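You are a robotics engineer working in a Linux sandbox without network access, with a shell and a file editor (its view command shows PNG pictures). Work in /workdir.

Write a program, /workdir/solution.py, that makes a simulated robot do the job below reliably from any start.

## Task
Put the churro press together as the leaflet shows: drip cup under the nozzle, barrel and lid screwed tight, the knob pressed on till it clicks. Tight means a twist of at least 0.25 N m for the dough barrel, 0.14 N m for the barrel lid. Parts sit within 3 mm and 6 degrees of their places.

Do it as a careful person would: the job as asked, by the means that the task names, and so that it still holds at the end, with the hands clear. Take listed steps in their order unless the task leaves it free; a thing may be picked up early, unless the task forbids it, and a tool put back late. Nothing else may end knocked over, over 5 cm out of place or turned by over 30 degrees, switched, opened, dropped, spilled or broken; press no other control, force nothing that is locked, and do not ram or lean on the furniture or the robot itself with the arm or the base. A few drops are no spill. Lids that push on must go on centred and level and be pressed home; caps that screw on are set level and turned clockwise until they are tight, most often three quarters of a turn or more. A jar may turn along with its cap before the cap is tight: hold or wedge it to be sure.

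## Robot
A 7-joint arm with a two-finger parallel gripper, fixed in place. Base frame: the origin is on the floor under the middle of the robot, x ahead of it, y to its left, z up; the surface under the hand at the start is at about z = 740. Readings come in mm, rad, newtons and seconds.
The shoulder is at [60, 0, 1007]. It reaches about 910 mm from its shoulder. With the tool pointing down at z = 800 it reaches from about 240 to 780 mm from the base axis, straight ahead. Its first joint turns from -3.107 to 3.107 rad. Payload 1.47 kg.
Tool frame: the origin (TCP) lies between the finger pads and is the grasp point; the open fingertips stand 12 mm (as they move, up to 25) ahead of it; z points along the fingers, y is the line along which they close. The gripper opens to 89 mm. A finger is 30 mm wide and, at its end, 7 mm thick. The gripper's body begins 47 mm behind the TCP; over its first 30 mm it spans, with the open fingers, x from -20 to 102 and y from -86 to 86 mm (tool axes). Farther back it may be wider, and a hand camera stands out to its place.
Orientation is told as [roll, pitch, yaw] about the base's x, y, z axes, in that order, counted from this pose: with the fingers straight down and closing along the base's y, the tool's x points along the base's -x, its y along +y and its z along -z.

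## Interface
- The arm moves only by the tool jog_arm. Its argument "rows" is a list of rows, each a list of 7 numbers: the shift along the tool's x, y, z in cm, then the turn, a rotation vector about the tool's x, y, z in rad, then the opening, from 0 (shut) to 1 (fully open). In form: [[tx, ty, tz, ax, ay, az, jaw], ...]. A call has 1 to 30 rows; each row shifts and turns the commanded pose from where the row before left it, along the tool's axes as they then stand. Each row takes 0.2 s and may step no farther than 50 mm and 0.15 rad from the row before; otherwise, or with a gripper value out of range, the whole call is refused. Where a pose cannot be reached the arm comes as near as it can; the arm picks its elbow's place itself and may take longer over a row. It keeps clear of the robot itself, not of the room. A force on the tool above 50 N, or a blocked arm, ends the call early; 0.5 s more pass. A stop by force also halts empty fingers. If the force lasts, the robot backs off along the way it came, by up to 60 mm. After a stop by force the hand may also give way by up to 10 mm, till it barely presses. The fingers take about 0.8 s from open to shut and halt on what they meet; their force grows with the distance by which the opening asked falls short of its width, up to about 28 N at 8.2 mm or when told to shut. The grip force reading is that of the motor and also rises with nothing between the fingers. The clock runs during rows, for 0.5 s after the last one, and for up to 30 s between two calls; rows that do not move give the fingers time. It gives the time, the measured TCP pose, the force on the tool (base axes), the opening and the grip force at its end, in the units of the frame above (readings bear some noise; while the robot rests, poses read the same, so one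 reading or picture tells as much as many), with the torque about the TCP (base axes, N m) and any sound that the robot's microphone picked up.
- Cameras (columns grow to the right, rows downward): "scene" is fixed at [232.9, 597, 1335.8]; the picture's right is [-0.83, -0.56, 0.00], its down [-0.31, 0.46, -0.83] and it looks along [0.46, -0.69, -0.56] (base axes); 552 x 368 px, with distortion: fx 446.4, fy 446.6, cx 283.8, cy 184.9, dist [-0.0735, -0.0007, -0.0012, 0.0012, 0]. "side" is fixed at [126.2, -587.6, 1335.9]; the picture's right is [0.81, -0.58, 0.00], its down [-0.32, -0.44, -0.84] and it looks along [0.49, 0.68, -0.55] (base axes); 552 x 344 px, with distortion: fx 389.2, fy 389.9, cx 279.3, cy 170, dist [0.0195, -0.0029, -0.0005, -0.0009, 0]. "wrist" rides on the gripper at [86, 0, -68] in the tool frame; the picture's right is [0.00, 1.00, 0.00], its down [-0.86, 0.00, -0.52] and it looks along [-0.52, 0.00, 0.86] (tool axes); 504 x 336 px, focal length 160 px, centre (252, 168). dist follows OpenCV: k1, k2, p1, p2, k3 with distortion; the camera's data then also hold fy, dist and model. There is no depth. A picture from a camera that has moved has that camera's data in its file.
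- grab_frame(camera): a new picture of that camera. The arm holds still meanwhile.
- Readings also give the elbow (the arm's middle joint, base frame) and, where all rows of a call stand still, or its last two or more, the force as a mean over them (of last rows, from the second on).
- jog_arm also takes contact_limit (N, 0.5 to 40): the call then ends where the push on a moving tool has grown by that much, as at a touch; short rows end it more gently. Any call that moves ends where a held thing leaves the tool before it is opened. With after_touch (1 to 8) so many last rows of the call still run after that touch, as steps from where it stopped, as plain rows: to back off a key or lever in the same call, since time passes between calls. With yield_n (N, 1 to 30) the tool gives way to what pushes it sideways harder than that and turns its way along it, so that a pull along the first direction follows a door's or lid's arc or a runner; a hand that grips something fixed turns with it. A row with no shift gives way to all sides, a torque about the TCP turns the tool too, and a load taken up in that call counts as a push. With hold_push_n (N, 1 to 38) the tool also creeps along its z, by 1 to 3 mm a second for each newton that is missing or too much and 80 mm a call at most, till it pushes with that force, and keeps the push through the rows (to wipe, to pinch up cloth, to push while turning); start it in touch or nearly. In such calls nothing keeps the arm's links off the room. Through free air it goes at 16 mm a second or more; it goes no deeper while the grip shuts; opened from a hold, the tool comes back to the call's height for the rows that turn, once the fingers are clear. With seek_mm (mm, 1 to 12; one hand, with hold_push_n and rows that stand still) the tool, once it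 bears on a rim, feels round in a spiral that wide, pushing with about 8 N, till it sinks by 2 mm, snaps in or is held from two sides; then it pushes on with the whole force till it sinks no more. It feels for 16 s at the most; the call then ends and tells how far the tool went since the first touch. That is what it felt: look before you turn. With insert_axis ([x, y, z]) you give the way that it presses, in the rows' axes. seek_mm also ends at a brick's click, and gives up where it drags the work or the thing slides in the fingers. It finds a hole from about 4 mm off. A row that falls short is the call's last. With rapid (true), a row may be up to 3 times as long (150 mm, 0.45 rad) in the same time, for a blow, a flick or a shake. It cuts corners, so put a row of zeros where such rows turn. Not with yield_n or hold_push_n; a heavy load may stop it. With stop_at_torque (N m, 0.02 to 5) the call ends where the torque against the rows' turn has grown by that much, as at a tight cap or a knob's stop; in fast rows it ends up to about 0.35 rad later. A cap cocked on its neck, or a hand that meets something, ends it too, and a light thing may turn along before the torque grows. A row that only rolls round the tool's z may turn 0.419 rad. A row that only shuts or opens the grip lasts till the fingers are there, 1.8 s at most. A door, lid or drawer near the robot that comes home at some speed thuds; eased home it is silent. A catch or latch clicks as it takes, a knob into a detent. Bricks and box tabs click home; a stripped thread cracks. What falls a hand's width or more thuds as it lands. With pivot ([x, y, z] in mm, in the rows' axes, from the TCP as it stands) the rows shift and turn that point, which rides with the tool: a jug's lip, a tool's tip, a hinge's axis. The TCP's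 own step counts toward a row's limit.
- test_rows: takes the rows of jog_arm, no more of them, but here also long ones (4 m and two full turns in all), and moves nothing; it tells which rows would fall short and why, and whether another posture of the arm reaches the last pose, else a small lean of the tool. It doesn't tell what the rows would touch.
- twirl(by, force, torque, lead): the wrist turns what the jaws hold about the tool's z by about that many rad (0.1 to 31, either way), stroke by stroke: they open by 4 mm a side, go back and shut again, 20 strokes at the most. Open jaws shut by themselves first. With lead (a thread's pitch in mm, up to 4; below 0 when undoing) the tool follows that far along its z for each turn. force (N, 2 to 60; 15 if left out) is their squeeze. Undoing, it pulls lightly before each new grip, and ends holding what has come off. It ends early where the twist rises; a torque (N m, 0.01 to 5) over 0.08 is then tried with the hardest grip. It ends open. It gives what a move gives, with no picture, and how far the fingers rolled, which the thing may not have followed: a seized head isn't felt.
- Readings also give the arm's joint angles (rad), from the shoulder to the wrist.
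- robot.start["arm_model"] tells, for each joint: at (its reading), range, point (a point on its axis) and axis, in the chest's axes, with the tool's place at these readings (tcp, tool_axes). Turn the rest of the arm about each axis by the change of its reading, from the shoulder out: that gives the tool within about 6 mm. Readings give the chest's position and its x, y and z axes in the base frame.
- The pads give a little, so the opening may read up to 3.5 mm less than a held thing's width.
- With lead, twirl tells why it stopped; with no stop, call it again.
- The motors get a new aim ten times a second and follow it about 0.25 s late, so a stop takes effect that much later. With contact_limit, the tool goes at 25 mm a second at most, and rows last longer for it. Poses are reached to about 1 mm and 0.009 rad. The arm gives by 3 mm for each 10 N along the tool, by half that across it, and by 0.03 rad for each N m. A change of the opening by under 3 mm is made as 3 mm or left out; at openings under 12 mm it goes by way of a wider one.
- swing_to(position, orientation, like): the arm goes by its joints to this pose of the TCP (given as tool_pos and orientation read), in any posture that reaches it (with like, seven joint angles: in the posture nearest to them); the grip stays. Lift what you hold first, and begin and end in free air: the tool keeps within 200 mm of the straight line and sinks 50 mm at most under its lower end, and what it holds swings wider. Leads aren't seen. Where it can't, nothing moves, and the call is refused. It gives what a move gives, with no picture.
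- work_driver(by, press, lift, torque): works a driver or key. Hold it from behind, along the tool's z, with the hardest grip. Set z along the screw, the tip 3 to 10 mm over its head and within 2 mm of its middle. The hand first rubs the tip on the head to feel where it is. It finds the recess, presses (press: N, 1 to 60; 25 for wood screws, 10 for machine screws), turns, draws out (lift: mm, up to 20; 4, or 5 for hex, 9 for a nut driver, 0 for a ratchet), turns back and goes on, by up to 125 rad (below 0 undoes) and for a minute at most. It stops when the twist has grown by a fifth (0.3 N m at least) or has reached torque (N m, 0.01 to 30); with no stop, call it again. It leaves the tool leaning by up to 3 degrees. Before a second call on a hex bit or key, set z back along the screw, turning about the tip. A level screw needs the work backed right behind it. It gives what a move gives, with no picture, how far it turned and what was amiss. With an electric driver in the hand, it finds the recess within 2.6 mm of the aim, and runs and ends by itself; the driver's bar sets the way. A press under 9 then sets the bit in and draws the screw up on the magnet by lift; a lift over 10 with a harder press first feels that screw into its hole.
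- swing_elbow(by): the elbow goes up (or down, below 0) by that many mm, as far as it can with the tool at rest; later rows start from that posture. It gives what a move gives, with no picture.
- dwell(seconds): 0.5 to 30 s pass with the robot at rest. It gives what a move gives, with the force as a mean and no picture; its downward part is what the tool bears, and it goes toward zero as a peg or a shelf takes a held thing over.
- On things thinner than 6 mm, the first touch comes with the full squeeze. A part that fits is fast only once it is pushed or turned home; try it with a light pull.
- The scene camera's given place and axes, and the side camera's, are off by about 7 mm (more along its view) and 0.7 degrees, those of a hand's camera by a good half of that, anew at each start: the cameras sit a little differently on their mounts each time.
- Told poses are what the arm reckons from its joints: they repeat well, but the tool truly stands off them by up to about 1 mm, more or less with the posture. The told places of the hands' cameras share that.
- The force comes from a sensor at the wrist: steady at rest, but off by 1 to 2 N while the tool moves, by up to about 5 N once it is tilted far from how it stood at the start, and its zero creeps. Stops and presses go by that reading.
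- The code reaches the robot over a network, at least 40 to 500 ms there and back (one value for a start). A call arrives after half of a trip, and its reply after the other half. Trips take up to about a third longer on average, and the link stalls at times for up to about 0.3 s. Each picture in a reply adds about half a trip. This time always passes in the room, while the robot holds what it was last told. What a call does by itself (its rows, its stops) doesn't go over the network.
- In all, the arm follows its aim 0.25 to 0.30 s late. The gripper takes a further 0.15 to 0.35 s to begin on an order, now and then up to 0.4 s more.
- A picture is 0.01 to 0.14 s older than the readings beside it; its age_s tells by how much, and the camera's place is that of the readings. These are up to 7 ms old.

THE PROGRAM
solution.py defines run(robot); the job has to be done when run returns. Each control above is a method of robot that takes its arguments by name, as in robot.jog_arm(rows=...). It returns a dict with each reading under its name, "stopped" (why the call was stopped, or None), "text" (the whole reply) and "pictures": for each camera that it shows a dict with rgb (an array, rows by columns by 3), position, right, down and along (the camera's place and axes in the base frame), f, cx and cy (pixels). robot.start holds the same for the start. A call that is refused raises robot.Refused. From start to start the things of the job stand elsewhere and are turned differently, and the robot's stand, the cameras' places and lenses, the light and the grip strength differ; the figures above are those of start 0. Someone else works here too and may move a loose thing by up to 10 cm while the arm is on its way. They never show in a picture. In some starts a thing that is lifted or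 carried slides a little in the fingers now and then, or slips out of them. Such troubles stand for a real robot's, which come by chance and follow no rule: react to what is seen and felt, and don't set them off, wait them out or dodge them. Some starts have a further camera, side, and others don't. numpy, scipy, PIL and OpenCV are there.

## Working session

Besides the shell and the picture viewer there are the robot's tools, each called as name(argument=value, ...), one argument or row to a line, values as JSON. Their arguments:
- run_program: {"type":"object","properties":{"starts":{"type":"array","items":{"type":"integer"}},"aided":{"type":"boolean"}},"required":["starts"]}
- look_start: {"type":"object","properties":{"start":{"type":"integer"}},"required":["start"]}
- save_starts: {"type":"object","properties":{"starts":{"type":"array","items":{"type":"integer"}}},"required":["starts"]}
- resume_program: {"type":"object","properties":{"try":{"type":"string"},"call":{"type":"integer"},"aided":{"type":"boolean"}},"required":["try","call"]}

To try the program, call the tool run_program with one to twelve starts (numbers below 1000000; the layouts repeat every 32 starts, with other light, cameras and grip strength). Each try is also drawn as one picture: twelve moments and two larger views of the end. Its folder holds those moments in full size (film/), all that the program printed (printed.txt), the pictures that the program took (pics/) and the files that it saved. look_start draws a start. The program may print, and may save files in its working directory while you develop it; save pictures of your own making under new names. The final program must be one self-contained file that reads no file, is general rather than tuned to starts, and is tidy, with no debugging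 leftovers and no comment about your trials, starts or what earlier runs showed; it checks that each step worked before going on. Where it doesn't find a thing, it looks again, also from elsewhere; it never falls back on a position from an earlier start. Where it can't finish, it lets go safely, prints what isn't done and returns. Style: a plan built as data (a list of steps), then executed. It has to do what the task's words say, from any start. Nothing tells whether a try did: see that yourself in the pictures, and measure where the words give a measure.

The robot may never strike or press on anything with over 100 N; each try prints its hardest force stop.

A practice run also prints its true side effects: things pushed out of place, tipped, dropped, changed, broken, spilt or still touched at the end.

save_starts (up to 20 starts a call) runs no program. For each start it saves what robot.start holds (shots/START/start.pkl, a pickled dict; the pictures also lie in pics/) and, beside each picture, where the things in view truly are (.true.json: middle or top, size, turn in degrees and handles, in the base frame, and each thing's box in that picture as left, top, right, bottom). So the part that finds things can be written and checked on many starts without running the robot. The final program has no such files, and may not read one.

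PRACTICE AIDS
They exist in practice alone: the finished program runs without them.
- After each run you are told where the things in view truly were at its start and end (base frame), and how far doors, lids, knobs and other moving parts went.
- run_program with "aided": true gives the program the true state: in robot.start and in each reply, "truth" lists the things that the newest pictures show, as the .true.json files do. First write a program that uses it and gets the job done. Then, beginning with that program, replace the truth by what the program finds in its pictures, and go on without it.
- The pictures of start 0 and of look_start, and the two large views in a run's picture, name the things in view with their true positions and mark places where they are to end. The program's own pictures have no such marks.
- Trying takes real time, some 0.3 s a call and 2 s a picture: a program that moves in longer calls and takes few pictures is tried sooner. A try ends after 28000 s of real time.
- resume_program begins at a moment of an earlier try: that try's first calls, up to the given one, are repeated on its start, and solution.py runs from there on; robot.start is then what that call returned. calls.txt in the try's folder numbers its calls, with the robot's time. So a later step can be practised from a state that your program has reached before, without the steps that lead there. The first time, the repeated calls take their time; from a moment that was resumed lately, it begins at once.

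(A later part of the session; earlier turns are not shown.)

```bash
cd /workdir; cat dev/src/3_vision.py dev/src/4_arm.py
```

```text
# ------------------------------------------------------------------ seeing

SURE, LIKELY = 0.38, 0.28   # levels of Sight.merit
# How a thing may be off its supposed pose, as rows for Sight.fit.
ON_LEVEL = np.diag([5, 5, 0, 0, 0, 5])
RESTING = np.diag([5, 5, 1.5, 0, 0, 5])
ANYHOW = np.diag([5, 5, 4, 8, 8, 8])
WIDE_REACHES = (5, 5, 3.5, 2.2, 1.5)


def camera_frame(picture):
    u, _, v = np.linalg.svd(np.stack([picture[axis] for axis in ("right", "down", "along")], 1))
    return Frame(np.array(picture["position"], float), u @ v)


def likeness(rgb, colour, shade=1.0):
    """How well pixels fit a named colour, from 0 to 1."""
    total = rgb.sum(-1) + 30
    red, green, blue = np.moveaxis(rgb, -1, 0)
    traits = np.stack([(red - green) / total, (green - blue) / total, np.log(shade * total / 3)], -1)
    middle, spread = COLOURS[colour]
    glare = 0.35 * (rgb.max(-1) > 235)
    return np.maximum(np.exp(-0.5 * (((traits - middle) / spread) ** 2).sum(-1)), glare)


class View:
    """A picture of the hand camera; rig is that camera's told pose on the tool."""
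    PALM = (30, 0, -47)     # the gripper's body fills the picture below this point of the tool frame

    def __init__(self, picture, rig, opening):
        self.image = gaussian_filter(picture["rgb"].astype(np.float32), (0.6, 0.6, 0))
        self.focal, self.middle = picture["f"], np.array([picture["cx"], picture["cy"]]) - 0.5
        self.told = camera_frame(picture)
        self.tool = self.told @ rig.inverse()
        self.hand = Thing("fingers", Shape("black", (*fingers(opening), Pads(opening))), self.tool)
        self.earlier = None     # a view of the bare background from the same place

    def pixels(self, camera, points):
        seen = camera.local(points)
        return self.middle + self.focal * seen[..., :2] / np.maximum(seen[..., 2:], 1.0)

    def frames(self, camera, points):
        """Which points lie inside the picture."""
        column, row = np.moveaxis(self.pixels(camera, points), -1, 0)
        return ((camera.local(points)[..., 2] > 20) & (row > 4) & (row < self.pixels(camera, self.tool(self.PALM))[1])
                & (column > 4) & (column < self.image.shape[1] - 5))

    def colours(self, pixels):
        where = [pixels[..., 1], pixels[..., 0]]
        return np.stack([map_coordinates(self.image[..., k], where, order=1, mode="nearest") for k in range(3)], -1)

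    def edges(self, pixels, normals, reach):
        """Offset (px) of the best colour edge along each normal, and how far it can be trusted (0 to 1)."""
        grain = max(0.25, reach / 10)
        steps = grain * np.arange(-np.ceil(reach / grain) - 4, np.ceil(reach / grain) + 5)
        colours = self.colours(pixels[:, None] + normals[:, None] * steps[:, None])
        slope, steps = length(colours[:, 4:] - colours[:, :-4]), steps[2:-2]
        peaks = (slope[:, 1:-1] >= slope[:, 2:]) & (slope[:, 1:-1] > slope[:, :-2])
        worth = slope[:, 1:-1] * peaks * np.exp(-(steps[1:-1] / reach) ** 2)
        rows, best = np.arange(len(pixels)), worth.argmax(1) + 1
        before, peak, after = (slope[rows, best + k] for k in (-1, 0, 1))
        between = np.clip(0.5 * (before - after) / np.minimum(before - 2 * peak + after, -1e-6), -1, 1)
        faint = 2.2 + 0.045 * colours.mean((1, 2))
        return steps[best] + grain * between, peaks.any(1) * peak ** 2 / (peak ** 2 + faint ** 2)


class Sight:
    """Finds things in views and measures them by their edges."""

    def __init__(self):
        self.mount = Frame.upright((0, 0, 0))     # where the camera truly sits, in its told frame

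    def camera(self, view):
        return view.told @ self.mount

    def visible(self, view, thing, points, others):
        camera = self.camera(view)
        free = view.frames(camera, points)
        for other in {thing, view.hand, *others} - {None} if thing is not view.hand else ():
            local, eye = other.pose.local(points), other.pose.local(camera.p)
            for solid in other.shape.solids:
                free &= ~solid.hides(local, eye, -0.15 if other is thing else 0.6)
        return free

    def match(self, view, thing, others, reach):
        """The thing's visible edge points (in its own frame), each with the edge found next to it."""
        camera = self.camera(view)
        eye = thing.pose.local(camera.p)
        spacing = 3 * length(eye) / view.focal
        points, tangents = (np.vstack(rows) for rows in zip(
            *(line for solid in thing.shape.solids for line in solid.edges(eye, spacing))))
        free = self.visible(view, thing, thing.pose(points), others)
        points, tangents = points[free], tangents[free]
        pixels = view.pixels(camera, thing.pose(points))
        along = view.pixels(camera, thing.pose(points + 0.1 * tangents)) - pixels
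        normals = along[:, ::-1] * (1, -1) / (length(along)[:, None] + 1e-9)
        offset, trust = view.edges(pixels, normals, reach)
        return points, normals, pixels + normals * offset[:, None], trust, offset

    def fit(self, views, freedoms, others=(), mount=None, reaches=(3.5, 2.2, 1.5, 1.2)):
        """Moves things till their edges lie on those in the views.

        freedoms tells for each thing how it may move: six rows of steps as for Frame.nudged, each as
        large as is plausible. With mount, such rows for the camera, that is fitted along with them.
        """
        things = list(freedoms)
        others = {*things, *others}
        starts, mount_start = [thing.pose for thing in things], self.mount
        bases = [*freedoms.values(), np.zeros((6, 6)) if mount is None else mount]
        state = np.zeros((len(bases), 6))
        for reach in reaches:
            matches = [(view, thing, self.match(view, thing, others, reach))
                       for view in views for thing in things + [view.hand] * (mount is not None)]
            for _ in range(3):
                normal, pull = np.eye(state.size), -state.ravel()
                for view, thing, (points, normals, found, trust, _) in matches:
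                    camera, pose = self.camera(view), thing.pose
                    seen = camera.local(pose(points))
                    miss = ((view.pixels(camera, pose(points)) - found) * normals).sum(1)
                    slope = np.c_[normals, -(normals * seen[:, :2]).sum(1) / seen[:, 2]] * view.focal / seen[:, 2:]
                    rows = np.zeros((len(points), *state.shape))
                    rows[:, -1] = -np.c_[slope, np.cross(seen, slope) / 100] @ bases[-1].T
                    if thing in freedoms:
                        way = slope @ camera.R.T
                        rows[:, things.index(thing)] = np.c_[way, np.cross(points @ pose.R.T, way) / 100] @ freedoms[thing].T
                    rows = rows.reshape(-1, state.size)
                    weight = 2 * trust / (1 + (miss / (0.25 * reach)) ** 2)
                    normal += rows.T @ (weight[:, None] * rows)
                    pull = pull - rows.T @ (weight * miss)
                state += np.linalg.solve(normal, pull).reshape(state.shape)
                for thing, start, base, amounts in zip(things, starts, bases, state):
                    thing.pose = start.nudged(amounts @ base)
                self.mount = mount_start.nudged(state[-1] @ bases[-1])

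    def marks(self, views, thing, others):
        """How well the views bear out each of the thing's visible edge points, from 0 to 1."""
        matches = [self.match(view, thing, others, 1.2) for view in views]
        return np.concatenate([trust * np.exp(-(offset / 0.7) ** 2) for *_, trust, offset in matches])

    def support(self, views, thing, others=()):
        """The share of the thing's visible edges that the views bear out; 0 if too little of it shows."""
        marks = self.marks(views, thing, others)
        return marks.sum() / max(len(marks), 16)

    def find_mount(self, views):
        """Places the camera on the hand by the outline of the open fingers."""
        tries = []
        for shift in product((-5, 5), (0,), (-12, 0, 12)):
            self.mount = Frame.upright(shift)
            self.fit(views, {}, mount=np.diag([6, 6, 10, 0, 0, 1.0]), reaches=(10, 7, 5, 3, 2))
            tries.append((sum(self.support([view], view.hand) for view in views), self.mount))
        self.mount = max(tries, key=lambda entry: entry[0])[1]

    def blot(self, view, things):
        """Paints some things out of a view, which leaves the background."""
        for thing in things:
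            pixels = view.pixels(self.camera(view), thing.skin()).astype(np.int32)
            cv2.fillConvexPoly(view.image, cv2.convexHull(pixels), (999, 999, 999))

    def resemblance(self, view, points, colour, shades=(1.0,)):
        """How well the view has a colour at some points, from 0 to 1; what is known background does not count."""
        rgb = view.colours(view.pixels(self.camera(view), points))
        marks = np.max([likeness(rgb, colour, shade) for shade in shades], 0)
        if view.earlier:
            before = view.earlier.colours(view.earlier.pixels(self.camera(view.earlier), points))
            marks = marks * np.minimum(np.abs(np.log((rgb + 20) / (before + 20))).max(-1) / 0.2, 1) ** 2
        return marks

    def tint(self, views, thing, others=()):
        """How well the visible part of the thing's first solid has its colour, in the light or in the hand's shade."""
        points, marks = thing.pose(thing.shape.solids[0].coat()), []
        for view in views:
            shades = (1.0, 2.0) if length(thing.pose.p - view.tool.p) < 230 else (1.0,)
            shown = points[self.visible(view, thing, points, others)]
            marks.extend(self.resemblance(view, shown, thing.shape.colour, shades))
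        return sum(marks) / max(len(marks), 4)

    def plan_view(self, views, grid, colour, others):
        """Maps of the views on a level grid: two that tell the strength and direction of edges, and one of a colour."""
        maps, cover, coarse = 0.0, 0.0, grid[::4, ::4]
        for view in views:
            rgb = view.colours(view.pixels(self.camera(view), grid))
            dx, dy = np.gradient(rgb, axis=(0, 1))
            xx, xy, yy = (gaussian_filter((a * b).sum(-1), 0.8) for a, b in ((dx, dx), (dx, dy), (dy, dy)))
            shown = self.visible(view, None, coarse.reshape(-1, 3), others).reshape(coarse.shape[:2])
            shown = np.kron(shown, np.ones((4, 4)))[:grid.shape[0], :grid.shape[1]]
            traits = [(yy - xx) / (xx + yy + 60), -2 * xy / (xx + yy + 60), self.resemblance(view, grid, colour)]
            maps, cover = maps + shown * np.stack(traits), cover + shown
        return (maps / np.maximum(cover, 1)).astype(np.float32)

    def guesses(self, views, shape, height, area, count, others=(), fall=UPRIGHT):
        """The likeliest poses of a shape that rests at a height within an area, by its outline and colour from above."""
        lie, aslant = turn(fall), abs(np.sin(length(fall))) > 0.1
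        solids = [Mapped(solid, lie) for solid in shape.solids[:None if aslant else 1]]
        lines = [line for solid in solids for line in solid.edges(1e4 * UP, 1.0) if len(line[0]) > 1]
        outline, tangents = (np.vstack(rows) for rows in zip(*lines))
        shares = np.concatenate([length(np.gradient(points[:, :2], axis=0)).clip(0, 8) for points, _ in lines])
        middle = np.r_[(outline.min(0) + outline.max(0))[:2] / 2, (shape.skin() @ lie.T)[:, 2].min()]
        outline, inside = outline - middle, (solids[0].coat() if aslant else solids[0].face()) - middle
        extent = length(outline[:, :2]).max()
        cell = 2.0 if extent < 70 else 3.0
        size = int(extent / cell) + 2
        level = height + (outline[:, 2].mean() if aslant else outline[:, 2].max())
        grid = np.stack(np.meshgrid(*(np.arange(a - size * cell, b + size * cell, cell) for a, b in zip(*area)),
                                    [level], indexing="ij"), -1)[:, :, 0]
        maps = self.plan_view(views, grid, shape.colour, others)

        def average(layer, points, weights):
            kernel = np.zeros((2 * size + 1, 2 * size + 1), np.float32)
            np.add.at(kernel, tuple(np.round(points[:, :2] / cell).astype(int).T + size), weights)
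            return cv2.filter2D(maps[layer], -1, kernel)[size:-size, size:-size]

        span = PI if aslant else PI / 2
        yaws = np.arange(-span, span, 2 * cell / extent) if aslant or shape.period else np.zeros(1)
        scores, shares = [], shares / shares.sum()
        for yaw in yaws:
            axes, angles = turn(yaw * UP).T, 2 * (np.arctan2(tangents[:, 1], tangents[:, 0]) + yaw)
            edge = sum(average(k, outline @ axes, shares * wave(angles)) for k, wave in enumerate((np.cos, np.sin)))
            scores.append(np.maximum(edge, 0) * (0.1 + average(2, inside @ axes, 1 / len(inside))))
        best, which, places = np.max(scores, 0), np.argmax(scores, 0), grid[size:-size, size:-size, :2]
        poses = []
        for _ in range(count):
            peak = np.unravel_index(best.argmax(), best.shape)
            for flip in (0, PI) if shape.period > PI else (0,):
                poses.append(Frame.upright((*places[peak], height), yaws[which[peak]] + flip) @ Frame(-middle, lie))
            best[length(places - places[peak]) < 0.7 * extent] = 0
        return poses

    def merit(self, views, thing, others):
        """How surely the thing is where it is supposed to be; SURE or more if it is."""
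        least = 0.8 if thing.shape.shiny else 0.3
        return self.support(views, thing, others) * min(1.0, least + 2 * self.tint(views, thing, others))

    def choose(self, views, thing, others, poses, freedom, reaches, sure=SURE):
        """Fits the thing from some poses, the likeliest first, and gives it the best outcome if that is a sure one."""
        others = [other for other in others if other is not thing]
        best, found = -1.0, None
        for pose in poses:
            guess = replace(thing, pose=pose)
            self.fit(views, {guess: freedom}, others, reaches=reaches)
            merit = self.merit(views, guess, others)
            if merit > best + 0.04:
                best, found = merit, guess.pose
        if best >= sure:
            thing.pose = found
        return best >= sure

    def confirm(self, views, thing, others, freedom=RESTING, shifts=(0,), sure=SURE):
        """Refines the thing's pose if it is about where it was supposed to be, or at one of the shifts from there."""
        poses = [Frame(thing.pose.p + shift, thing.pose.R) for shift in shifts]
        return self.choose(views, thing, others, poses, freedom, (5, 3.5, 2.2, 1.5, 1.2), sure)

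    def search(self, views, thing, others, area, fallen=False, barred=()):
        """Looks for the thing in an area, but not at the barred places; with fallen also for one that is not upright."""
        others = [other for other in others if other is not thing]
        poses = self.guesses(views, thing.shape, TABLE + thing.shape.rest, area, 5, others)
        for fall in thing.shape.falls if fallen else ():
            poses += self.guesses(views, thing.shape, TABLE + TRAY_FLOOR, area, 4, others, fall)
        middles = [replace(thing, pose=pose).middle for pose in poses]
        poses = [pose for pose, middle in zip(poses, middles) if not any(other.covers(middle) for other in others)
                 and all(length(middle - place) > 20 for place in barred)]
        if fallen:
            return self.choose(views, thing, others, poses, ANYHOW, WIDE_REACHES, LIKELY)
        return self.choose(views, thing, others, poses, np.diag([5, 5, 5, 0, 0, 5]), WIDE_REACHES)

    def study(self, views, thing, others, gap_under):
        """Works out from close views how a thing lies about its supposed middle; False if it isn't there."""
        shape, others = thing.shape, [other for other in others if other is not thing]
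        centre = Frame.upright(-shape.height / 2 * UP)
        extent = length(centre(shape.skin())).max()
        along = thing.pose.R[:, 0 if shape.period else 2]
        yaws = np.arctan2(along[1], along[0]) + np.arange(0, 2 * PI, PI / 4 if extent < 40 else PI)
        lies = [turn(yaw * UP) @ turn(fall) for fall in (UPRIGHT, *shape.falls)
                for yaw in yaws[:None if abs(np.sin(length(fall))) > 0.1 else 1]]
        starts = [(lies[0], np.diag([5, 5, 4, 0, 0, 8]), 1.15)]
        for lie in [*lies, thing.pose.R]:
            axes = lie.T[1:] if shape.period else lie.T[:2]
            freedom = np.r_[ANYHOW[:3], np.c_[np.zeros((2, 3)), 8 * axes], np.zeros((1, 6))]
            starts += [(turn(min(8 / extent, 0.3) * axis) @ lie, freedom, 1.0) for axis in (0 * UP, *axes, *-axes)]
        tries = []
        for lie, freedom, favour in starts:
            guess = replace(thing, pose=Frame(thing.middle, lie) @ centre)
            self.fit(views, {guess: freedom}, others, reaches=(7, *WIDE_REACHES, 1.2))
            evidence = np.maximum((self.marks(views, guess, others) - 0.25).sum(), 1e-3)
            tries.append((favour * evidence / (1 + (gap_under(guess) / 6) ** 2), guess))
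        best = max(tries, key=lambda entry: entry[0])[1]
        thing.pose = best.pose
        return self.merit(views, best, others) >= SURE


# ------------------------------------------------------------------ moving

SHOULDER = np.array([60.0, 0.0, 1007.0])
WRIST = np.array([0.0, 0.0, -247.0])    # in the tool frame
ARM_RADIUS = 52.0
WIDE = 88.7     # the gripper's full opening
GIVE = 0.29     # mm that the arm gives, at the least, for each newton along the tool


class Setback(Exception):
    """Something did not go as planned; the step may be tried again."""


def azimuth(point):
    return np.arctan2(point[1] - SHOULDER[1], point[0] - SHOULDER[0])


@dataclass(frozen=True)
class Stance:
    """A pose of the tool, fingers down. The camera is on the side it is facing; lean swings the tips that way."""
    p: np.ndarray
    facing: float
    lean: float = 0.0

    @property
    def frame(self):
        return Frame(self.p, turn(self.facing * UP) @ turn((0, -self.lean, 0)) @ np.diag([1.0, -1.0, -1.0]))

    @staticmethod
    def putting(point, place, facing, lean=0.0):
        """The stance that puts a point of the tool frame at a place."""
        return Stance(place - Stance(np.zeros(3), facing, lean).frame(point), facing, lean)

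    def moved(self, shift):
        return replace(self, p=self.p + shift)

    def toward(self, other, share):
        return Stance(self.p + share * (other.p - self.p), self.facing + share * (other.facing - self.facing),
                      self.lean + share * (other.lean - self.lean))

    def path(self, other, spacing):
        """Stances on the straight way to another, with no part of the hand going much farther than spacing between them."""
        way = length(other.p - self.p) + 100 * np.hypot(other.facing - self.facing, other.lean - self.lean)
        count = int(way / spacing) + 1
        return [self.toward(other, (k + 1) / count) for k in range(count)]

    def arm_line(self):
        """Points along the middle of the wrist and the forearm, where these lie lowest."""
        wrist = self.frame(WRIST)
        toward = (SHOULDER - wrist) / length(SHOULDER - wrist)
        return np.array([self.frame((0, 0, -205)), *(wrist + way * toward for way in range(0, 300, 40))])

    def slack(self):
        """How much farther the arm could stretch."""
        x, y, z = self.frame.local(SHOULDER) - WRIST
        return 649 - np.hypot(z, np.hypot(x, y) - 76)

    def reachable(self):
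        clear_of_body = length(self.frame(WRIST)[:2]) > 280
        return clear_of_body and self.slack() > 7 and abs(self.facing - azimuth(self.p)) < 2.3

    def drawn_in(self):
        """The nearest stance toward the robot that the arm can stretch to."""
        stance = self
        while stance.slack() < 9 and stance.p[0] > 300:
            stance = stance.moved(-4 * heading(azimuth(self.p)))
        return stance


class Arm:
    """The robot's controls in terms of stances."""

    def __init__(self, robot):
        self.robot = robot
        self.clicked = False    # whether a click was heard since this was last cleared
        self.read(robot.start)
        self.jaw = min(self.opening, WIDE)
        self.rigs = [self.tool.inverse() @ camera_frame(robot.start["pictures"]["wrist"])]

    def read(self, reply):
        axes = Rotation.from_euler("xyz", reply["orientation"]).as_matrix() @ np.diag([-1.0, 1.0, -1.0])
        self.tool = Frame(np.array(reply["tool_pos"], float), axes)
        self.opening, self.joints = reply["opening"], reply["joint angles"]
        self.force = np.array(reply.get("mean force", reply["wrist_force"]), float)
        self.stopped = reply["stopped"]
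        self.clicked |= bool(re.search("heard:.*(snap|click)", reply["text"]))

    @property
    def stance(self):
        rough = azimuth(self.tool.p) - self.joints[4] - self.joints[6]
        facing = np.arctan2(self.tool.R[0, 1], -self.tool.R[1, 1])
        return Stance(self.tool.p, rough + wrap(facing - rough), np.arcsin(self.tool.R[2, 0]))

    def look(self):
        """A view of the hand camera. Each one adds to what is known of that camera's told pose on the tool."""
        picture = self.robot.grab_frame(camera="wrist")["pictures"]["wrist"]
        self.rigs.append(self.tool.inverse() @ camera_frame(picture))
        rig = Frame(np.mean([rig.p for rig in self.rigs], 0), Rotation.from_matrix([rig.R for rig in self.rigs]).mean().as_matrix())
        view = View(picture, rig, self.opening)
        self.tool = view.tool
        return view

    def jog(self, steps, **options):
        """Runs steps (shift in mm and turn, both in the tool's axes) till they end or one is stopped."""
        rows = [[*(float(mm) / 10 for mm in step[:3]), *map(float, step[3:]), self.jaw / WIDE] for step in steps]
        for first in range(0, len(rows), 30):
            self.read(self.robot.jog_arm(rows=rows[first:first + 30], **options))
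            if self.stopped:
                return

    def steps(self, goal, pace):
        start = self.stance
        swing = np.hypot(goal.facing - start.facing, goal.lean - start.lean)
        count = int(max(length(goal.p - start.p) / pace, swing / 0.12)) + 1
        frames = [self.tool] + [start.toward(goal, (k + 1) / count).frame for k in range(count)]
        changes = [a.inverse() @ b for a, b in zip(frames, frames[1:])]
        return [np.r_[change.p, Rotation.from_matrix(change.R).as_rotvec()] for change in changes]

    def move(self, goal, pace=35.0):
        """Goes straight to a stance through free air."""
        for _ in range(3):
            self.jog(self.steps(goal, pace) + [np.zeros(6)])
            if self.stopped:
                raise Setback(f"the arm was stopped: {self.stopped}")
            if length(self.tool.p - goal.p) < 4:
                return
        raise Setback("the arm did not get where it was sent")

    def settle(self, goal, point=(0, 0, 0), within=0.8):
        """Trims the pose till a point of the tool frame is right over the place it has in the goal."""
        for _ in range(4):
            miss = goal.frame(point) - self.tool(point)
            askew = Rotation.from_matrix(self.tool.R.T @ goal.frame.R).as_rotvec()
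            if length(miss[:2]) < within and abs(miss[2]) < 1 and length(askew) < 0.016:
                return
            askew *= 0.8 * (length(askew) > 0.013)
            gain = 0.6 if length(miss) < 1.5 else 1.0
            self.jog([np.r_[gain * miss @ self.tool.R - np.cross(askew, point), askew], np.zeros(6)])
            if self.stopped:
                raise Setback(f"the arm was stopped: {self.stopped}")

    def feel(self, shift, pace=2.0, limit=4.0):
        """Shifts the tool slowly; True if it met something on the way."""
        count = int(length(shift) / pace) + 1
        self.jog([np.r_[shift @ self.tool.R / count, 0, 0, 0]] * count, contact_limit=limit)
        if self.stopped and "as much as was asked" not in self.stopped:
            raise Setback(f"the arm was stopped: {self.stopped}")
        return bool(self.stopped)

    def press(self, force, rows=5, **options):
        """Pushes straight down."""
        self.jog([np.zeros(6)] * rows, hold_push_n=force, insert_axis=(-UP @ self.tool.R).tolist(), **options)

    def press_till_click(self, limit):
        """Pushes down harder and harder, up to a limit, and eases off again."""
        down, depth = np.r_[-UP @ self.tool.R, 0, 0, 0], 0.0
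        while not self.clicked and self.force[2] < limit - 3 and depth < 60:
            step = min(GIVE * (limit - self.force[2]), 6)
            self.jog([step / 2 * down] * 2 + [np.zeros(6)] * 2)
            depth += step
            if self.stopped:
                return
        self.jog([-depth / 5 * down] * 5)

    def grip(self, opening):
        self.jaw = min(opening, WIDE)
        self.jog([np.zeros(6)])

    def tighten(self, torque, lead):
        """Turns what is between the fingers clockwise, stroke by stroke; True if the twist rose to the torque."""
        for _ in range(3):
            self.read(self.robot.twirl(by=16, force=25, torque=torque, lead=lead))
            self.jaw = min(self.opening, WIDE)
            if self.stopped:
                break
        return "torque" in (self.stopped or "")

    def wound_up(self):
        """Whether the joints have drifted toward the ends of their ranges."""
        return max(abs(self.joints[2]), abs(self.joints[4])) > 1.1 or self.joints[5] < -0.3 or abs(self.joints[6]) > 2.8

    def unwind(self, goal):
        """Swings to a stance with the elbow up and the other joints near the middle of their ranges."""
        angles = Rotation.from_matrix(goal.frame.R @ np.diag([-1.0, 1.0, -1.0])).as_euler("xyz")
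        self.read(self.robot.swing_to(position=goal.p.tolist(), orientation=angles.tolist(), like=[0, 0, 0, 1.6, 0, 1.6, 0]))
```

```bash
cd /workdir; sed -n 1,480p dev/src/5_job.py
```

```text
# ------------------------------------------------------------------ what is where

@dataclass(frozen=True)
class Part:
    """A part of the press."""
    name: str
    shape: Shape
    width: float            # where it is gripped
    hold: float             # height of the fingertips over its underside
    waist: float            # height over its underside at which it is gripped when it has fallen over
    home: float             # height of its underside over the table, in the finished press
    entry: float            # the same, where it begins to meet what it goes into or over
    guide: str = "stand"    # the thing that it is lined up with
    play: float = 2.0       # how far short of its place it may be let go
    squeeze: float = 0.0    # the opening asked for when gripping
    torque: float = 0.0     # N m, for a part that is screwed on
    fitted: Shape = None    # how it looks in the press, if some of it is hidden there


WORK_AREA = ((380, -560), (860, 560))
ALOFT = Stance(np.array([470.0, 0.0, 1150.0]), 0.0)
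MOUNT_DOUBT = np.diag([2, 2, 2, 1, 1, 0.5])


def around(point, radius):
    return point[:2] - radius, point[:2] + radius


def top_of(things):
    return max(thing.skin()[:, 2].max() for thing in things)


class Scene:
    """What is known of the things on the table, and how the hand gets about among them to look."""

    def __init__(self, robot, parts):
        self.arm, self.sight = Arm(robot), Sight()
        self.stand = Thing("stand", STAND)
        self.things = {part.name: Thing(part.name, part.shape) for part in parts} | {"stand": self.stand}
        self.trays, self.leaflet = [], None
        self.background = []    # the first views of the table, with the loose things painted out
        self.doubted = set()    # the things that may have fallen and were not yet seen from close by
        self.barred = []        # the places where such a thing seemed to be, but wasn't
        self.measured = False   # whether the stand was measured from close by since it last moved
        self.mounted = []       # the things that were seen in their places on the stand
        self.placed = None      # the thing that was put there last, till it is seen in its place
        self.held = None        # the thing in the fingers...
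        self.grip = None        # ...and its pose in the tool frame
        self.misread = None     # by how much the pictures show it too high

    def known(self):
        return [thing for thing in self.things.values() if thing.pose is not None]

    def obstacles(self):
        return self.known() + self.trays + [self.leaflet] * bool(self.leaflet)

    def press(self):
        """The stand and all that is on it."""
        return [self.stand, *self.mounted] + [self.placed] * bool(self.placed)

    def loose(self):
        return [thing for thing in self.things.values() if thing not in (self.held, *self.press())]

    def floor(self, places):
        """The height of the table at some places, or of the tray's floor or the stand's plate that lies there."""
        heights = np.full(np.shape(places)[:-1], TABLE)
        for base, height in [(tray, TRAY_FLOOR) for tray in self.trays] + [(self.stand, STAND.solids[0].top)]:
            (low, high), spot = base.shape.solids[0].spans[:, :2], base.pose.local(places)[..., :2]
            heights = np.where(((spot > low) & (spot < high)).all(-1), TABLE + height, heights)
        return heights

    def gap_under(self, thing):
        """How far a thing hovers over all that could bear it; below 0 if it is sunk into something."""
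        skin = thing.skin()
        gaps = [other.distance(skin).min() for other in self.obstacles() if other.name != thing.name]
        sunk = (skin[:, 2] - self.floor(skin)).min()
        return min(*gaps, sunk if sunk > -3 else np.quantile(skin[:, 2] - self.floor(skin), 0.1))

    # ---- keeping clear

    def outline(self, opening):
        """Points all over the hand, in the tool frame."""
        return np.vstack([solid.skin() for solid in (*HAND_BODY, *fingers(opening))])

    def clearance(self, stances, opening, ignore=()):
        """For each stance, how near the arm, the hand and what it holds come to anything else."""
        points = self.outline(opening)
        if self.held:
            points = np.vstack([points, self.grip(self.held.shape.skin())])
        cloud = np.stack([np.vstack([stance.frame(points), stance.arm_line()]) for stance in stances])
        gaps = np.full(cloud.shape[:2], 100.0)
        margin = np.where(np.arange(cloud.shape[1]) < len(points), 0, ARM_RADIUS)
        for thing in self.obstacles():
            if thing is not self.held and thing not in ignore:
                skin, reach = thing.skin(), 40 + margin[:, None]
                near = ((cloud > skin.min(0) - reach) & (cloud < skin.max(0) + reach)).all(-1)
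                gaps[near] = np.minimum(gaps[near], thing.distance(cloud[near]))
        return (gaps - margin).min(1).clip(max=40)

    def first_clear(self, stances, opening):
        """The first of some stances that can be reached and leaves good room."""
        for stance in stances:
            if stance.reachable() and self.clearance([stance], opening)[0] > 12:
                return stance
        raise Setback("there is no room for the hand")

    def roomiest(self, options, opening, ignore=(), facing=0.0):
        """Of lists of stances, a reachable one that leaves most room, leaning little and facing outward if it can."""
        rated = []
        for stances in options:
            if all(stance.reachable() for stance in stances):
                room, first = self.clearance(stances, opening, ignore).min(), stances[0]
                awkward = 3 * abs(first.facing - azimuth(first.p) - facing) + 30 * abs(first.lean)
                rated.append((min(room, 22) - awkward - 50 * (room < 1), room, stances))
        _, room, stances = max(rated, key=lambda entry: entry[0], default=(0, 0, None))
        if room < 1:
            raise Setback("there is no room for the hand")
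        return stances

    def routes(self, start, goal):
        """Ways from one stance to another, as lists of corners, the simplest first."""
        safe = TABLE
        if not self.held and length((goal.p - start.p)[:2]) > 70:
            # Things may have been moved, so the empty hand keeps above all of them.
            safe = max(TABLE + PLUNGER.height, *(top_of([thing]) for thing in self.known()), TABLE) + 40
        if min(start.p[2], goal.p[2]) > safe - 5:
            yield [goal]
        lowest = max(start.p[2], goal.p[2], safe)
        for out, back, height, inward in product((0, 70), (0, 70), np.arange(lowest, max(lowest + 1, 1150), 25), (0, 80)):
            ends = [self.away_from_press(start, out), self.away_from_press(goal, back)]
            over = [end.moved((height - end.p[2]) * UP).drawn_in() for end in ends]
            middle = over[0].toward(over[1], 0.5)
            yield [ends[0], over[0], *[middle.moved(-inward * heading(azimuth(middle.p)))] * bool(inward),
                   over[1], *ends[1:] * bool(back), goal]

    def away_from_press(self, stance, by):
        outward = (stance.p - self.stand.pose.p) * (1, 1, 0) if by else UP
        return stance.moved(by * outward / max(length(outward), 1))

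    def travel(self, goal, opening=None):
        """Goes to a stance, putting the arm's posture right first if need be."""
        self.straighten_arm()
        self.go(goal, opening)

    def straighten_arm(self):
        """Unwinds the arm, if it is wound up, with the hand high over everything."""
        if not self.arm.wound_up():
            return
        for _ in range(4):
            with suppress(Setback):
                self.go(self.arm.stance.moved((ALOFT.p[2] - self.arm.tool.p[2]) * UP).drawn_in())
            if self.arm.tool.p[2] > ALOFT.p[2] - 40:
                return self.arm.unwind(ALOFT)

    def go(self, goal, opening=None):
        """Goes to a stance by the lowest way that keeps clear of everything."""
        start = self.arm.stance
        widest = max(self.arm.opening, opening or 0)
        ends = self.clearance([start, goal], widest)
        if ends[1] < 0:
            raise Setback("there is no room for the hand")
        wanted = min(18, *ends) - 2
        room, route = -np.inf, None
        for corners in self.routes(start, goal):
            path = [stance for a, b in zip([start] + corners, corners) for stance in a.path(b, 14)]
            if min(stance.slack() for stance in path) > min(4, start.slack() - 1):
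                gap = self.clearance(path, widest).min()
                if gap > room + 1 or gap >= wanted:
                    room, route = gap, corners
                if gap >= wanted:
                    break
        if room < min(wanted, 4):
            raise Setback("there is no clear way")
        for corner in route:
            if corner is goal and opening:
                self.arm.jaw = opening
            if corner is goal or len(self.arm.stance.path(corner, 3)) > 1:
                self.arm.move(corner, 30.0 if self.held else 45.0)

    def rise(self, by):
        self.arm.move(self.arm.stance.moved(by * UP).drawn_in(), 12.0)

    # ---- looking

    def look(self):
        view = self.arm.look()
        if self.held:
            self.held.pose = view.tool @ self.grip
        return view

    def overview(self, x=570.0):
        """Three pictures that cover the table."""
        views = []
        for y in sorted((-190.0, 0.0, 190.0), reverse=self.arm.tool.p[1] > 0):
            self.travel(self.first_clear([Stance(np.array([x, y, z]), 0.0, 0.34) for z in (985, 1050)], WIDE), WIDE)
            view = self.look()
            view.earlier = next((first for first in self.background if length(first.told.p - view.told.p) < 6), None)
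            views.append(view)
        return views

    def find(self, things, views=None):
        """Searches the whole table for things, looking again from elsewhere while any is missing.

        They are expected upright in the given views, and anyhow in new ones.
        """
        for x in (570.0, 480.0, 620.0):
            fallen, views = not views, views or self.overview(x)
            self.trays = [Thing("tray", TRAY, pose) for pose in self.sight.guesses(views, TRAY, TABLE, WORK_AREA, 2)]
            for thing in things:
                thing.pose = None
            self.doubted |= set(things if fallen else ())
            things = [thing for thing in things
                      if not self.sight.search(views, thing, self.known(), WORK_AREA, fallen, self.barred)]
            if not things:
                return
            views = None
        self.barred = []

    def examine(self, thing):
        """Looks at a loose thing from three sides to tell how it lies; forgets its place if it isn't there."""
        middle, top, views = thing.middle, top_of([thing]), []
        lowest = 55 + length((thing.skin() - middle)[:, :2]).max()
        for side in (-1.3, 0, 1.3):
            facings = azimuth(middle) + side + np.array([0, -0.6, 0.6])
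            stances = [Stance(np.r_[middle[:2], top + lowest + lift] - back * heading(facing), facing).drawn_in()
                       for lift, back, facing in product((0, 60, 140, 220), (25, -25), facings)]
            self.travel(self.first_clear(stances, WIDE), WIDE)
            views.append(self.look())
        self.doubted.discard(thing)
        if not self.sight.study(views, thing, self.known(), self.gap_under):
            thing.pose, self.barred = None, self.barred + [middle]

    def refresh(self, view):
        """Checks on the loose things in a view; searches for those that are no longer where they were."""
        lost = [thing for thing in self.loose() if thing.pose is not None and self.in_plain_view(view, thing)
                and not self.sight.confirm([view], thing, self.known(), sure=LIKELY)]
        if lost:
            self.find(lost)

    def in_plain_view(self, view, thing):
        points = thing.pose(thing.shape.solids[0].face())
        near = length(thing.pose.p - view.told.p) < 360
        return near and self.sight.visible(view, thing, points, self.known()).mean() > 0.7

    def ground(self, view, thing):
        """One picture tells height poorly, so a thing seen at about the height of its support is set right on it."""
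        bottom = thing.skin()[:, 2].min()
        gap = min((self.floor(thing.middle) - bottom, TABLE + thing.shape.rest - bottom), key=abs)
        if abs(gap) < 3:
            thing.pose = Frame(thing.pose.p + gap * UP, thing.pose.R)
            self.sight.fit([view], {thing: ON_LEVEL}, self.known())

    def track_press(self, views, close=False):
        """Checks that the stand is where it was, as one body with its parts; only close views refine its pose."""
        before, solids = self.stand.pose, STAND.solids
        for thing in self.mounted:
            seat = before.inverse() @ thing.pose
            solids += tuple(Mapped(solid, seat.R, seat.p) for solid in thing.shape.solids)
        body = Thing("press", replace(STAND, solids=solids, shiny=True), before)
        others = [thing for thing in self.known() if thing not in (self.stand, *self.mounted)]
        if not (self.sight.confirm(views, body, others) or self.sight.search(views, body, others, around(before.p, 130))):
            if self.sight.support(views, body, others) > 0.2 and self.measured:
                return
            self.measured = False
            raise Setback("the stand is not where it was")
        moved = length((body.pose.p - before.p)[:2]) > 9 or abs(wrap(body.pose.yaw - before.yaw)) > 0.07
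        if moved or close:
            self.shift_press(Frame.upright((*body.pose.p[:2], TABLE), body.pose.yaw))
        if moved:
            self.measured = False
            raise Setback("the stand has moved")

    def shift_press(self, pose):
        change = pose @ self.stand.pose.inverse()
        for thing in self.press():
            thing.pose = change @ thing.pose


# ------------------------------------------------------------------ picking up and putting down

LEANS = (0.0, 0.12, 0.24, 0.36, 0.5)


class Handling(Scene):
    """Takes things in the fingers and lets go of them."""

    def grasps(self, part, leans):
        """The ways to take an upright part from above: for each, the stances at the grasp and over it."""
        thing = self.things[part.name]
        facings = azimuth(thing.pose.p) + np.arange(-2.2, 2.21, 0.2)
        if part.shape.period:
            facings = thing.pose.yaw + PI * np.arange(-2, 3)
        elif part.shape is RING and abs(thing.pose.p[2] - TABLE - RING.rest) < 4:
            # It lies on two blocks that run across its tray; the fingertips pass outside them.
            tray = min(self.trays, key=lambda tray: length(tray.pose.p - thing.pose.p))
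            facings = tray.pose.yaw + PI / 2 + PI * np.arange(-2, 2)
        for facing, lean in product(facings, leans):
            tips = thing.pose.p + (part.hold + 15 * np.sin(abs(lean))) * UP
            grasp = Stance.putting((0, 0, fingertip(part.squeeze or part.width)), tips, facing, lean)
            yield [grasp, grasp.moved((part.shape.height - part.hold + 14) * UP)]

    def take(self, part, grasps):
        """Goes to a part and grips it by the best of the ways that grasps() gives, unless it isn't seen there."""
        thing, opening = self.things[part.name], part.width + 22
        for _ in range(3):
            grasp, hover = self.roomiest(grasps(), opening, [thing])
            if self.arm.tool.p[2] > 900 or length(self.arm.tool.p - hover.p) > 60:
                above = replace(hover, lean=min(abs(hover.lean), 0.3))
                self.travel(self.first_clear([above.moved(max(0, height - hover.p[2]) * UP).drawn_in()
                                              for height in (945, 1050, 1120)], opening), opening)
                self.refresh(self.look())
                if thing.pose is None or thing in self.doubted:
                    return
                grasp, hover = self.roomiest(grasps(), opening, [thing])
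            self.travel(hover, opening)
            before, view = thing.pose, self.look()
            if not self.sight.confirm([view], thing, self.known()):
                self.rise(70)
            elif length(thing.pose.p - before.p) < 6:
                self.ground(view, thing)
                change = thing.pose @ before.inverse()
                return self.clasp(part, Stance(change(grasp.p), grasp.facing + change.yaw, grasp.lean))
        self.doubted.add(thing)

    def clasp(self, part, grasp):
        """Goes down round a part, grips it and lifts it a little."""
        thing = self.things[part.name]
        self.arm.settle(grasp.moved((self.arm.tool.p[2] - grasp.p[2]) * UP))
        if self.arm.feel((grasp.p[2] - self.arm.tool.p[2]) * UP, 4.0, 5.0) and self.arm.tool.p[2] > grasp.p[2] + 3:
            raise Setback(f"the fingers met something over the {part.name}")
        self.arm.settle(grasp)
        self.arm.grip(part.squeeze)
        if not part.squeeze and not self.spans(part):
            raise Setback(f"the fingers did not close on the {part.name}")
        if not part.shape.period and thing.pose.tilt < 0.1:
            thing.pose = Frame.upright(thing.pose.p, grasp.facing)
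        self.held, grip = thing, self.arm.tool.inverse() @ thing.pose
        self.grip = Frame(grip.p - grip(part.waist * UP) * (0, 1, 0), grip.R)
        self.misread = None
        self.rise(25)
        if not self.still_held(part):
            raise Setback(f"the {part.name} did not come up with the hand")
        if length(self.grip.p - grip.p) > 8:
            self.arm.feel(-25 * UP, 2.0, 3.0)
            self.let_go(20)
            raise Setback(f"the {part.name} slid in the fingers")

    def pick(self, part, leans=LEANS):
        """Takes a part upright in the fingers, wherever it is and however it lies."""
        thing = self.things[part.name]
        for _ in range(12):
            if thing.pose is None:
                self.find([thing])
            if thing.pose is None:
                raise Setback(f"the {part.name} is not found")
            if thing in self.doubted:
                self.examine(thing)
            elif thing.pose.tilt > 0.12:
                self.turn_up(part)
            else:
                thing.pose = Frame.upright(thing.middle - part.shape.height / 2 * UP, thing.pose.yaw)
                self.take(part, lambda: self.grasps(part, leans))
                if self.held:
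                    return
        raise Setback(f"the {part.name} can't be taken upright")

    def spans(self, part):
        """Whether the shut fingers stand as far apart as the part is wide."""
        return -5 < self.arm.opening - part.width < 3

    def still_held(self, part):
        """Whether the fingers have the part: by their opening, or by a picture if they squash it."""
        seen = self.measure_grip(self.look())
        return seen if part.squeeze else self.spans(part)

    def measure_grip(self, view):
        """Finds how the held thing lies between the pads, where it may have slid down or swung; False if it isn't seen."""
        x, y, z = view.tool.R.T
        pads = view.tool((0, 0, fingertip(self.arm.opening) - 5))
        nothing = np.zeros(3)
        swing = np.r_[np.cross(y, self.held.pose.p - pads) / 100, y]
        steady = np.array([np.r_[3 * np.cross(UP, y), nothing], np.r_[0.3 * y, nothing], np.zeros(6),
                           np.r_[nothing, 0.1 * x], 3 * swing, np.r_[nothing, 0.3 * z]])
        sliding = steady + np.diag([0, 0, 2, 0, 0, 0])
        seen = replace(self.held)
        if seen.shape.faint:
            sliding[0] = 0
        if seen.shape is RING:
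            narrowing = np.diag([1, (self.arm.opening - 1.5) / (2 * RING.solids[0].radius), 1])
            seen.shape = replace(RING, solids=(Mapped(RING.solids[0], narrowing),))
        others = [thing for thing in self.known() if thing is not self.held]
        slides = (0, 3, 6, 10, 14, 19, 25, 31) if seen.shape.height > 50 else (0, 3, 6, 10, 14)
        shifts = [-slid * UP for slid in slides] + [ahead * np.cross(UP, y) for ahead in (-5, 5)]
        if not self.sight.confirm([view], seen, others, sliding, shifts):
            return False
        # One picture tells a change of height better than the height itself, which is known from the pick.
        higher = seen.pose.p[2] - self.held.pose.p[2]
        if self.misread is None:
            self.misread = higher if higher > -1.8 and not seen.shape.faint else 0.0
        slid = self.misread - higher if self.misread - higher > (2.0 if seen.shape.faint else 1.1) else 0.0
        seen.pose = Frame(seen.pose.p - (higher + slid) * UP, seen.pose.R)
        self.sight.fit([view], {seen: steady}, others)
        self.held.pose, self.grip = seen.pose, view.tool.inverse() @ seen.pose
        return True

    def carrying(self, place, facing):
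        """The stance that holds the thing upright with its underside at a place."""
        axis = self.grip.R[:, 2]
        return Stance.putting(self.grip.p, place, facing, np.arctan2(axis[0], -axis[2]))

    def underside(self):
        """Height over the table of the held thing."""
        return self.arm.tool(self.grip.p)[2] - TABLE

    def let_go(self, by=12.0):
        self.held.pose, self.held = self.arm.tool @ self.grip, None
        self.arm.grip(self.arm.opening + by)

    def put_down(self, lean):
        """Sets the held thing on a free spot of the table, with the hand at a lean."""
        skin = self.grip(self.held.shape.skin())
        spots = [np.array([x, y, TABLE]) for x in (470.0, 430.0) for y in np.arange(-300, 301, 100)]
        spots = [spot for spot in spots if min(thing.distance(spot) for thing in self.obstacles() if thing is not self.held) > 55]
        options = []
        for spot, side in product(sorted(spots, key=lambda spot: length(spot - self.arm.tool.p))[:4], (0, -1.2, 1.2, -2, 2)):
            stance = Stance.putting(skin.mean(0), spot, azimuth(spot) + side, lean)
            stance = stance.moved((TABLE + 4 - stance.frame(skin)[:, 2].min()) * UP)
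            options.append([stance, stance.moved(60 * UP)])
        low, high = self.roomiest(options, self.arm.opening + 16)
        self.rise(length(skin).max() - 20)
        self.travel(high.moved(max(0, self.arm.tool.p[2] - high.p[2]) * UP))
        self.arm.move(high, 20.0)
        self.measure_grip(self.look())
        bottom = self.held.skin()[:, 2].min()
        self.arm.move(self.arm.stance.moved((TABLE + 6 - bottom) * UP), 10.0)
        self.arm.feel(-10 * UP, 1.2, 3.0)
        thing = self.held
        self.doubted.add(thing)
        self.let_go(16)
        self.rise(top_of([thing]) - self.arm.tool.p[2] + 60)

    def righting(self, part):
        """The level axes about which the fallen part can be turned toward upright, and by how much at one go."""
        pose = self.things[part.name].pose
        hinge = np.cross(pose.R[:, 2], UP)
        if length(hinge) < 0.2 and pose.tilt > PI / 2:
            return [heading(azimuth(pose.p) + angle) for angle in np.arange(0, PI, 0.4)], PI / 2
        if part.shape.period and abs(hinge @ pose.R[:, 0]) > 0.7 * length(hinge):
            # The fingers don't open as wide as the handle is long, so from its side it goes by way of its end.
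            return [pose.R[:, 2]], PI / 2
        return [hinge], pose.tilt if pose.tilt < 2 else pose.tilt - PI / 2

    def tipping_grasps(self, part, share):
        """The ways to take a fallen part such that the hand stays off the table, also after a share of its turn."""
        thing, hand = self.things[part.name], self.outline(part.width + 22)
        hinges, angle = self.righting(part)
        waist, skin = thing.pose(part.waist * UP), thing.skin()
        for depth in (12, 8, 4, 1, -4):
            options = []
            for hinge, turns, lean in product(hinges, range(-2, 3), np.arange(-1.2, 1.21, 0.08)):
                facing = np.arctan2(hinge[1], hinge[0]) + PI / 2 + PI * turns
                grasp = Stance.putting((0, 0, fingertip(part.width) - depth), waist, facing, lean)
                after = replace(grasp, lean=lean + share * angle * (-1) ** turns)
                lowest = min(grasp.frame(hand)[:, 2].min() - self.floor(waist),
                             after.frame(hand)[:, 2].min() - after.frame(grasp.frame.local(skin))[:, 2].min())
                stances = [grasp, grasp.moved((skin[:, 2].max() - waist[2] + depth + 22) * UP)]
                if (lowest > 1 and abs(after.lean) < 1.4 and all(stance.reachable() for stance in stances)
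                        and thing.distance(grasp.frame(hand)).min() > 4
                        and self.clearance(stances, part.width + 22, [thing]).min() > 2):
                    options.append(stances)
            if options:
                return options
        return []

    def turn_up(self, part):
        """Sets a fallen part on a free spot, turned toward upright by up to a quarter turn if there is room for that."""
        share = 1 if self.tipping_grasps(part, 1) else 0
        self.take(part, lambda: self.tipping_grasps(part, share))
```

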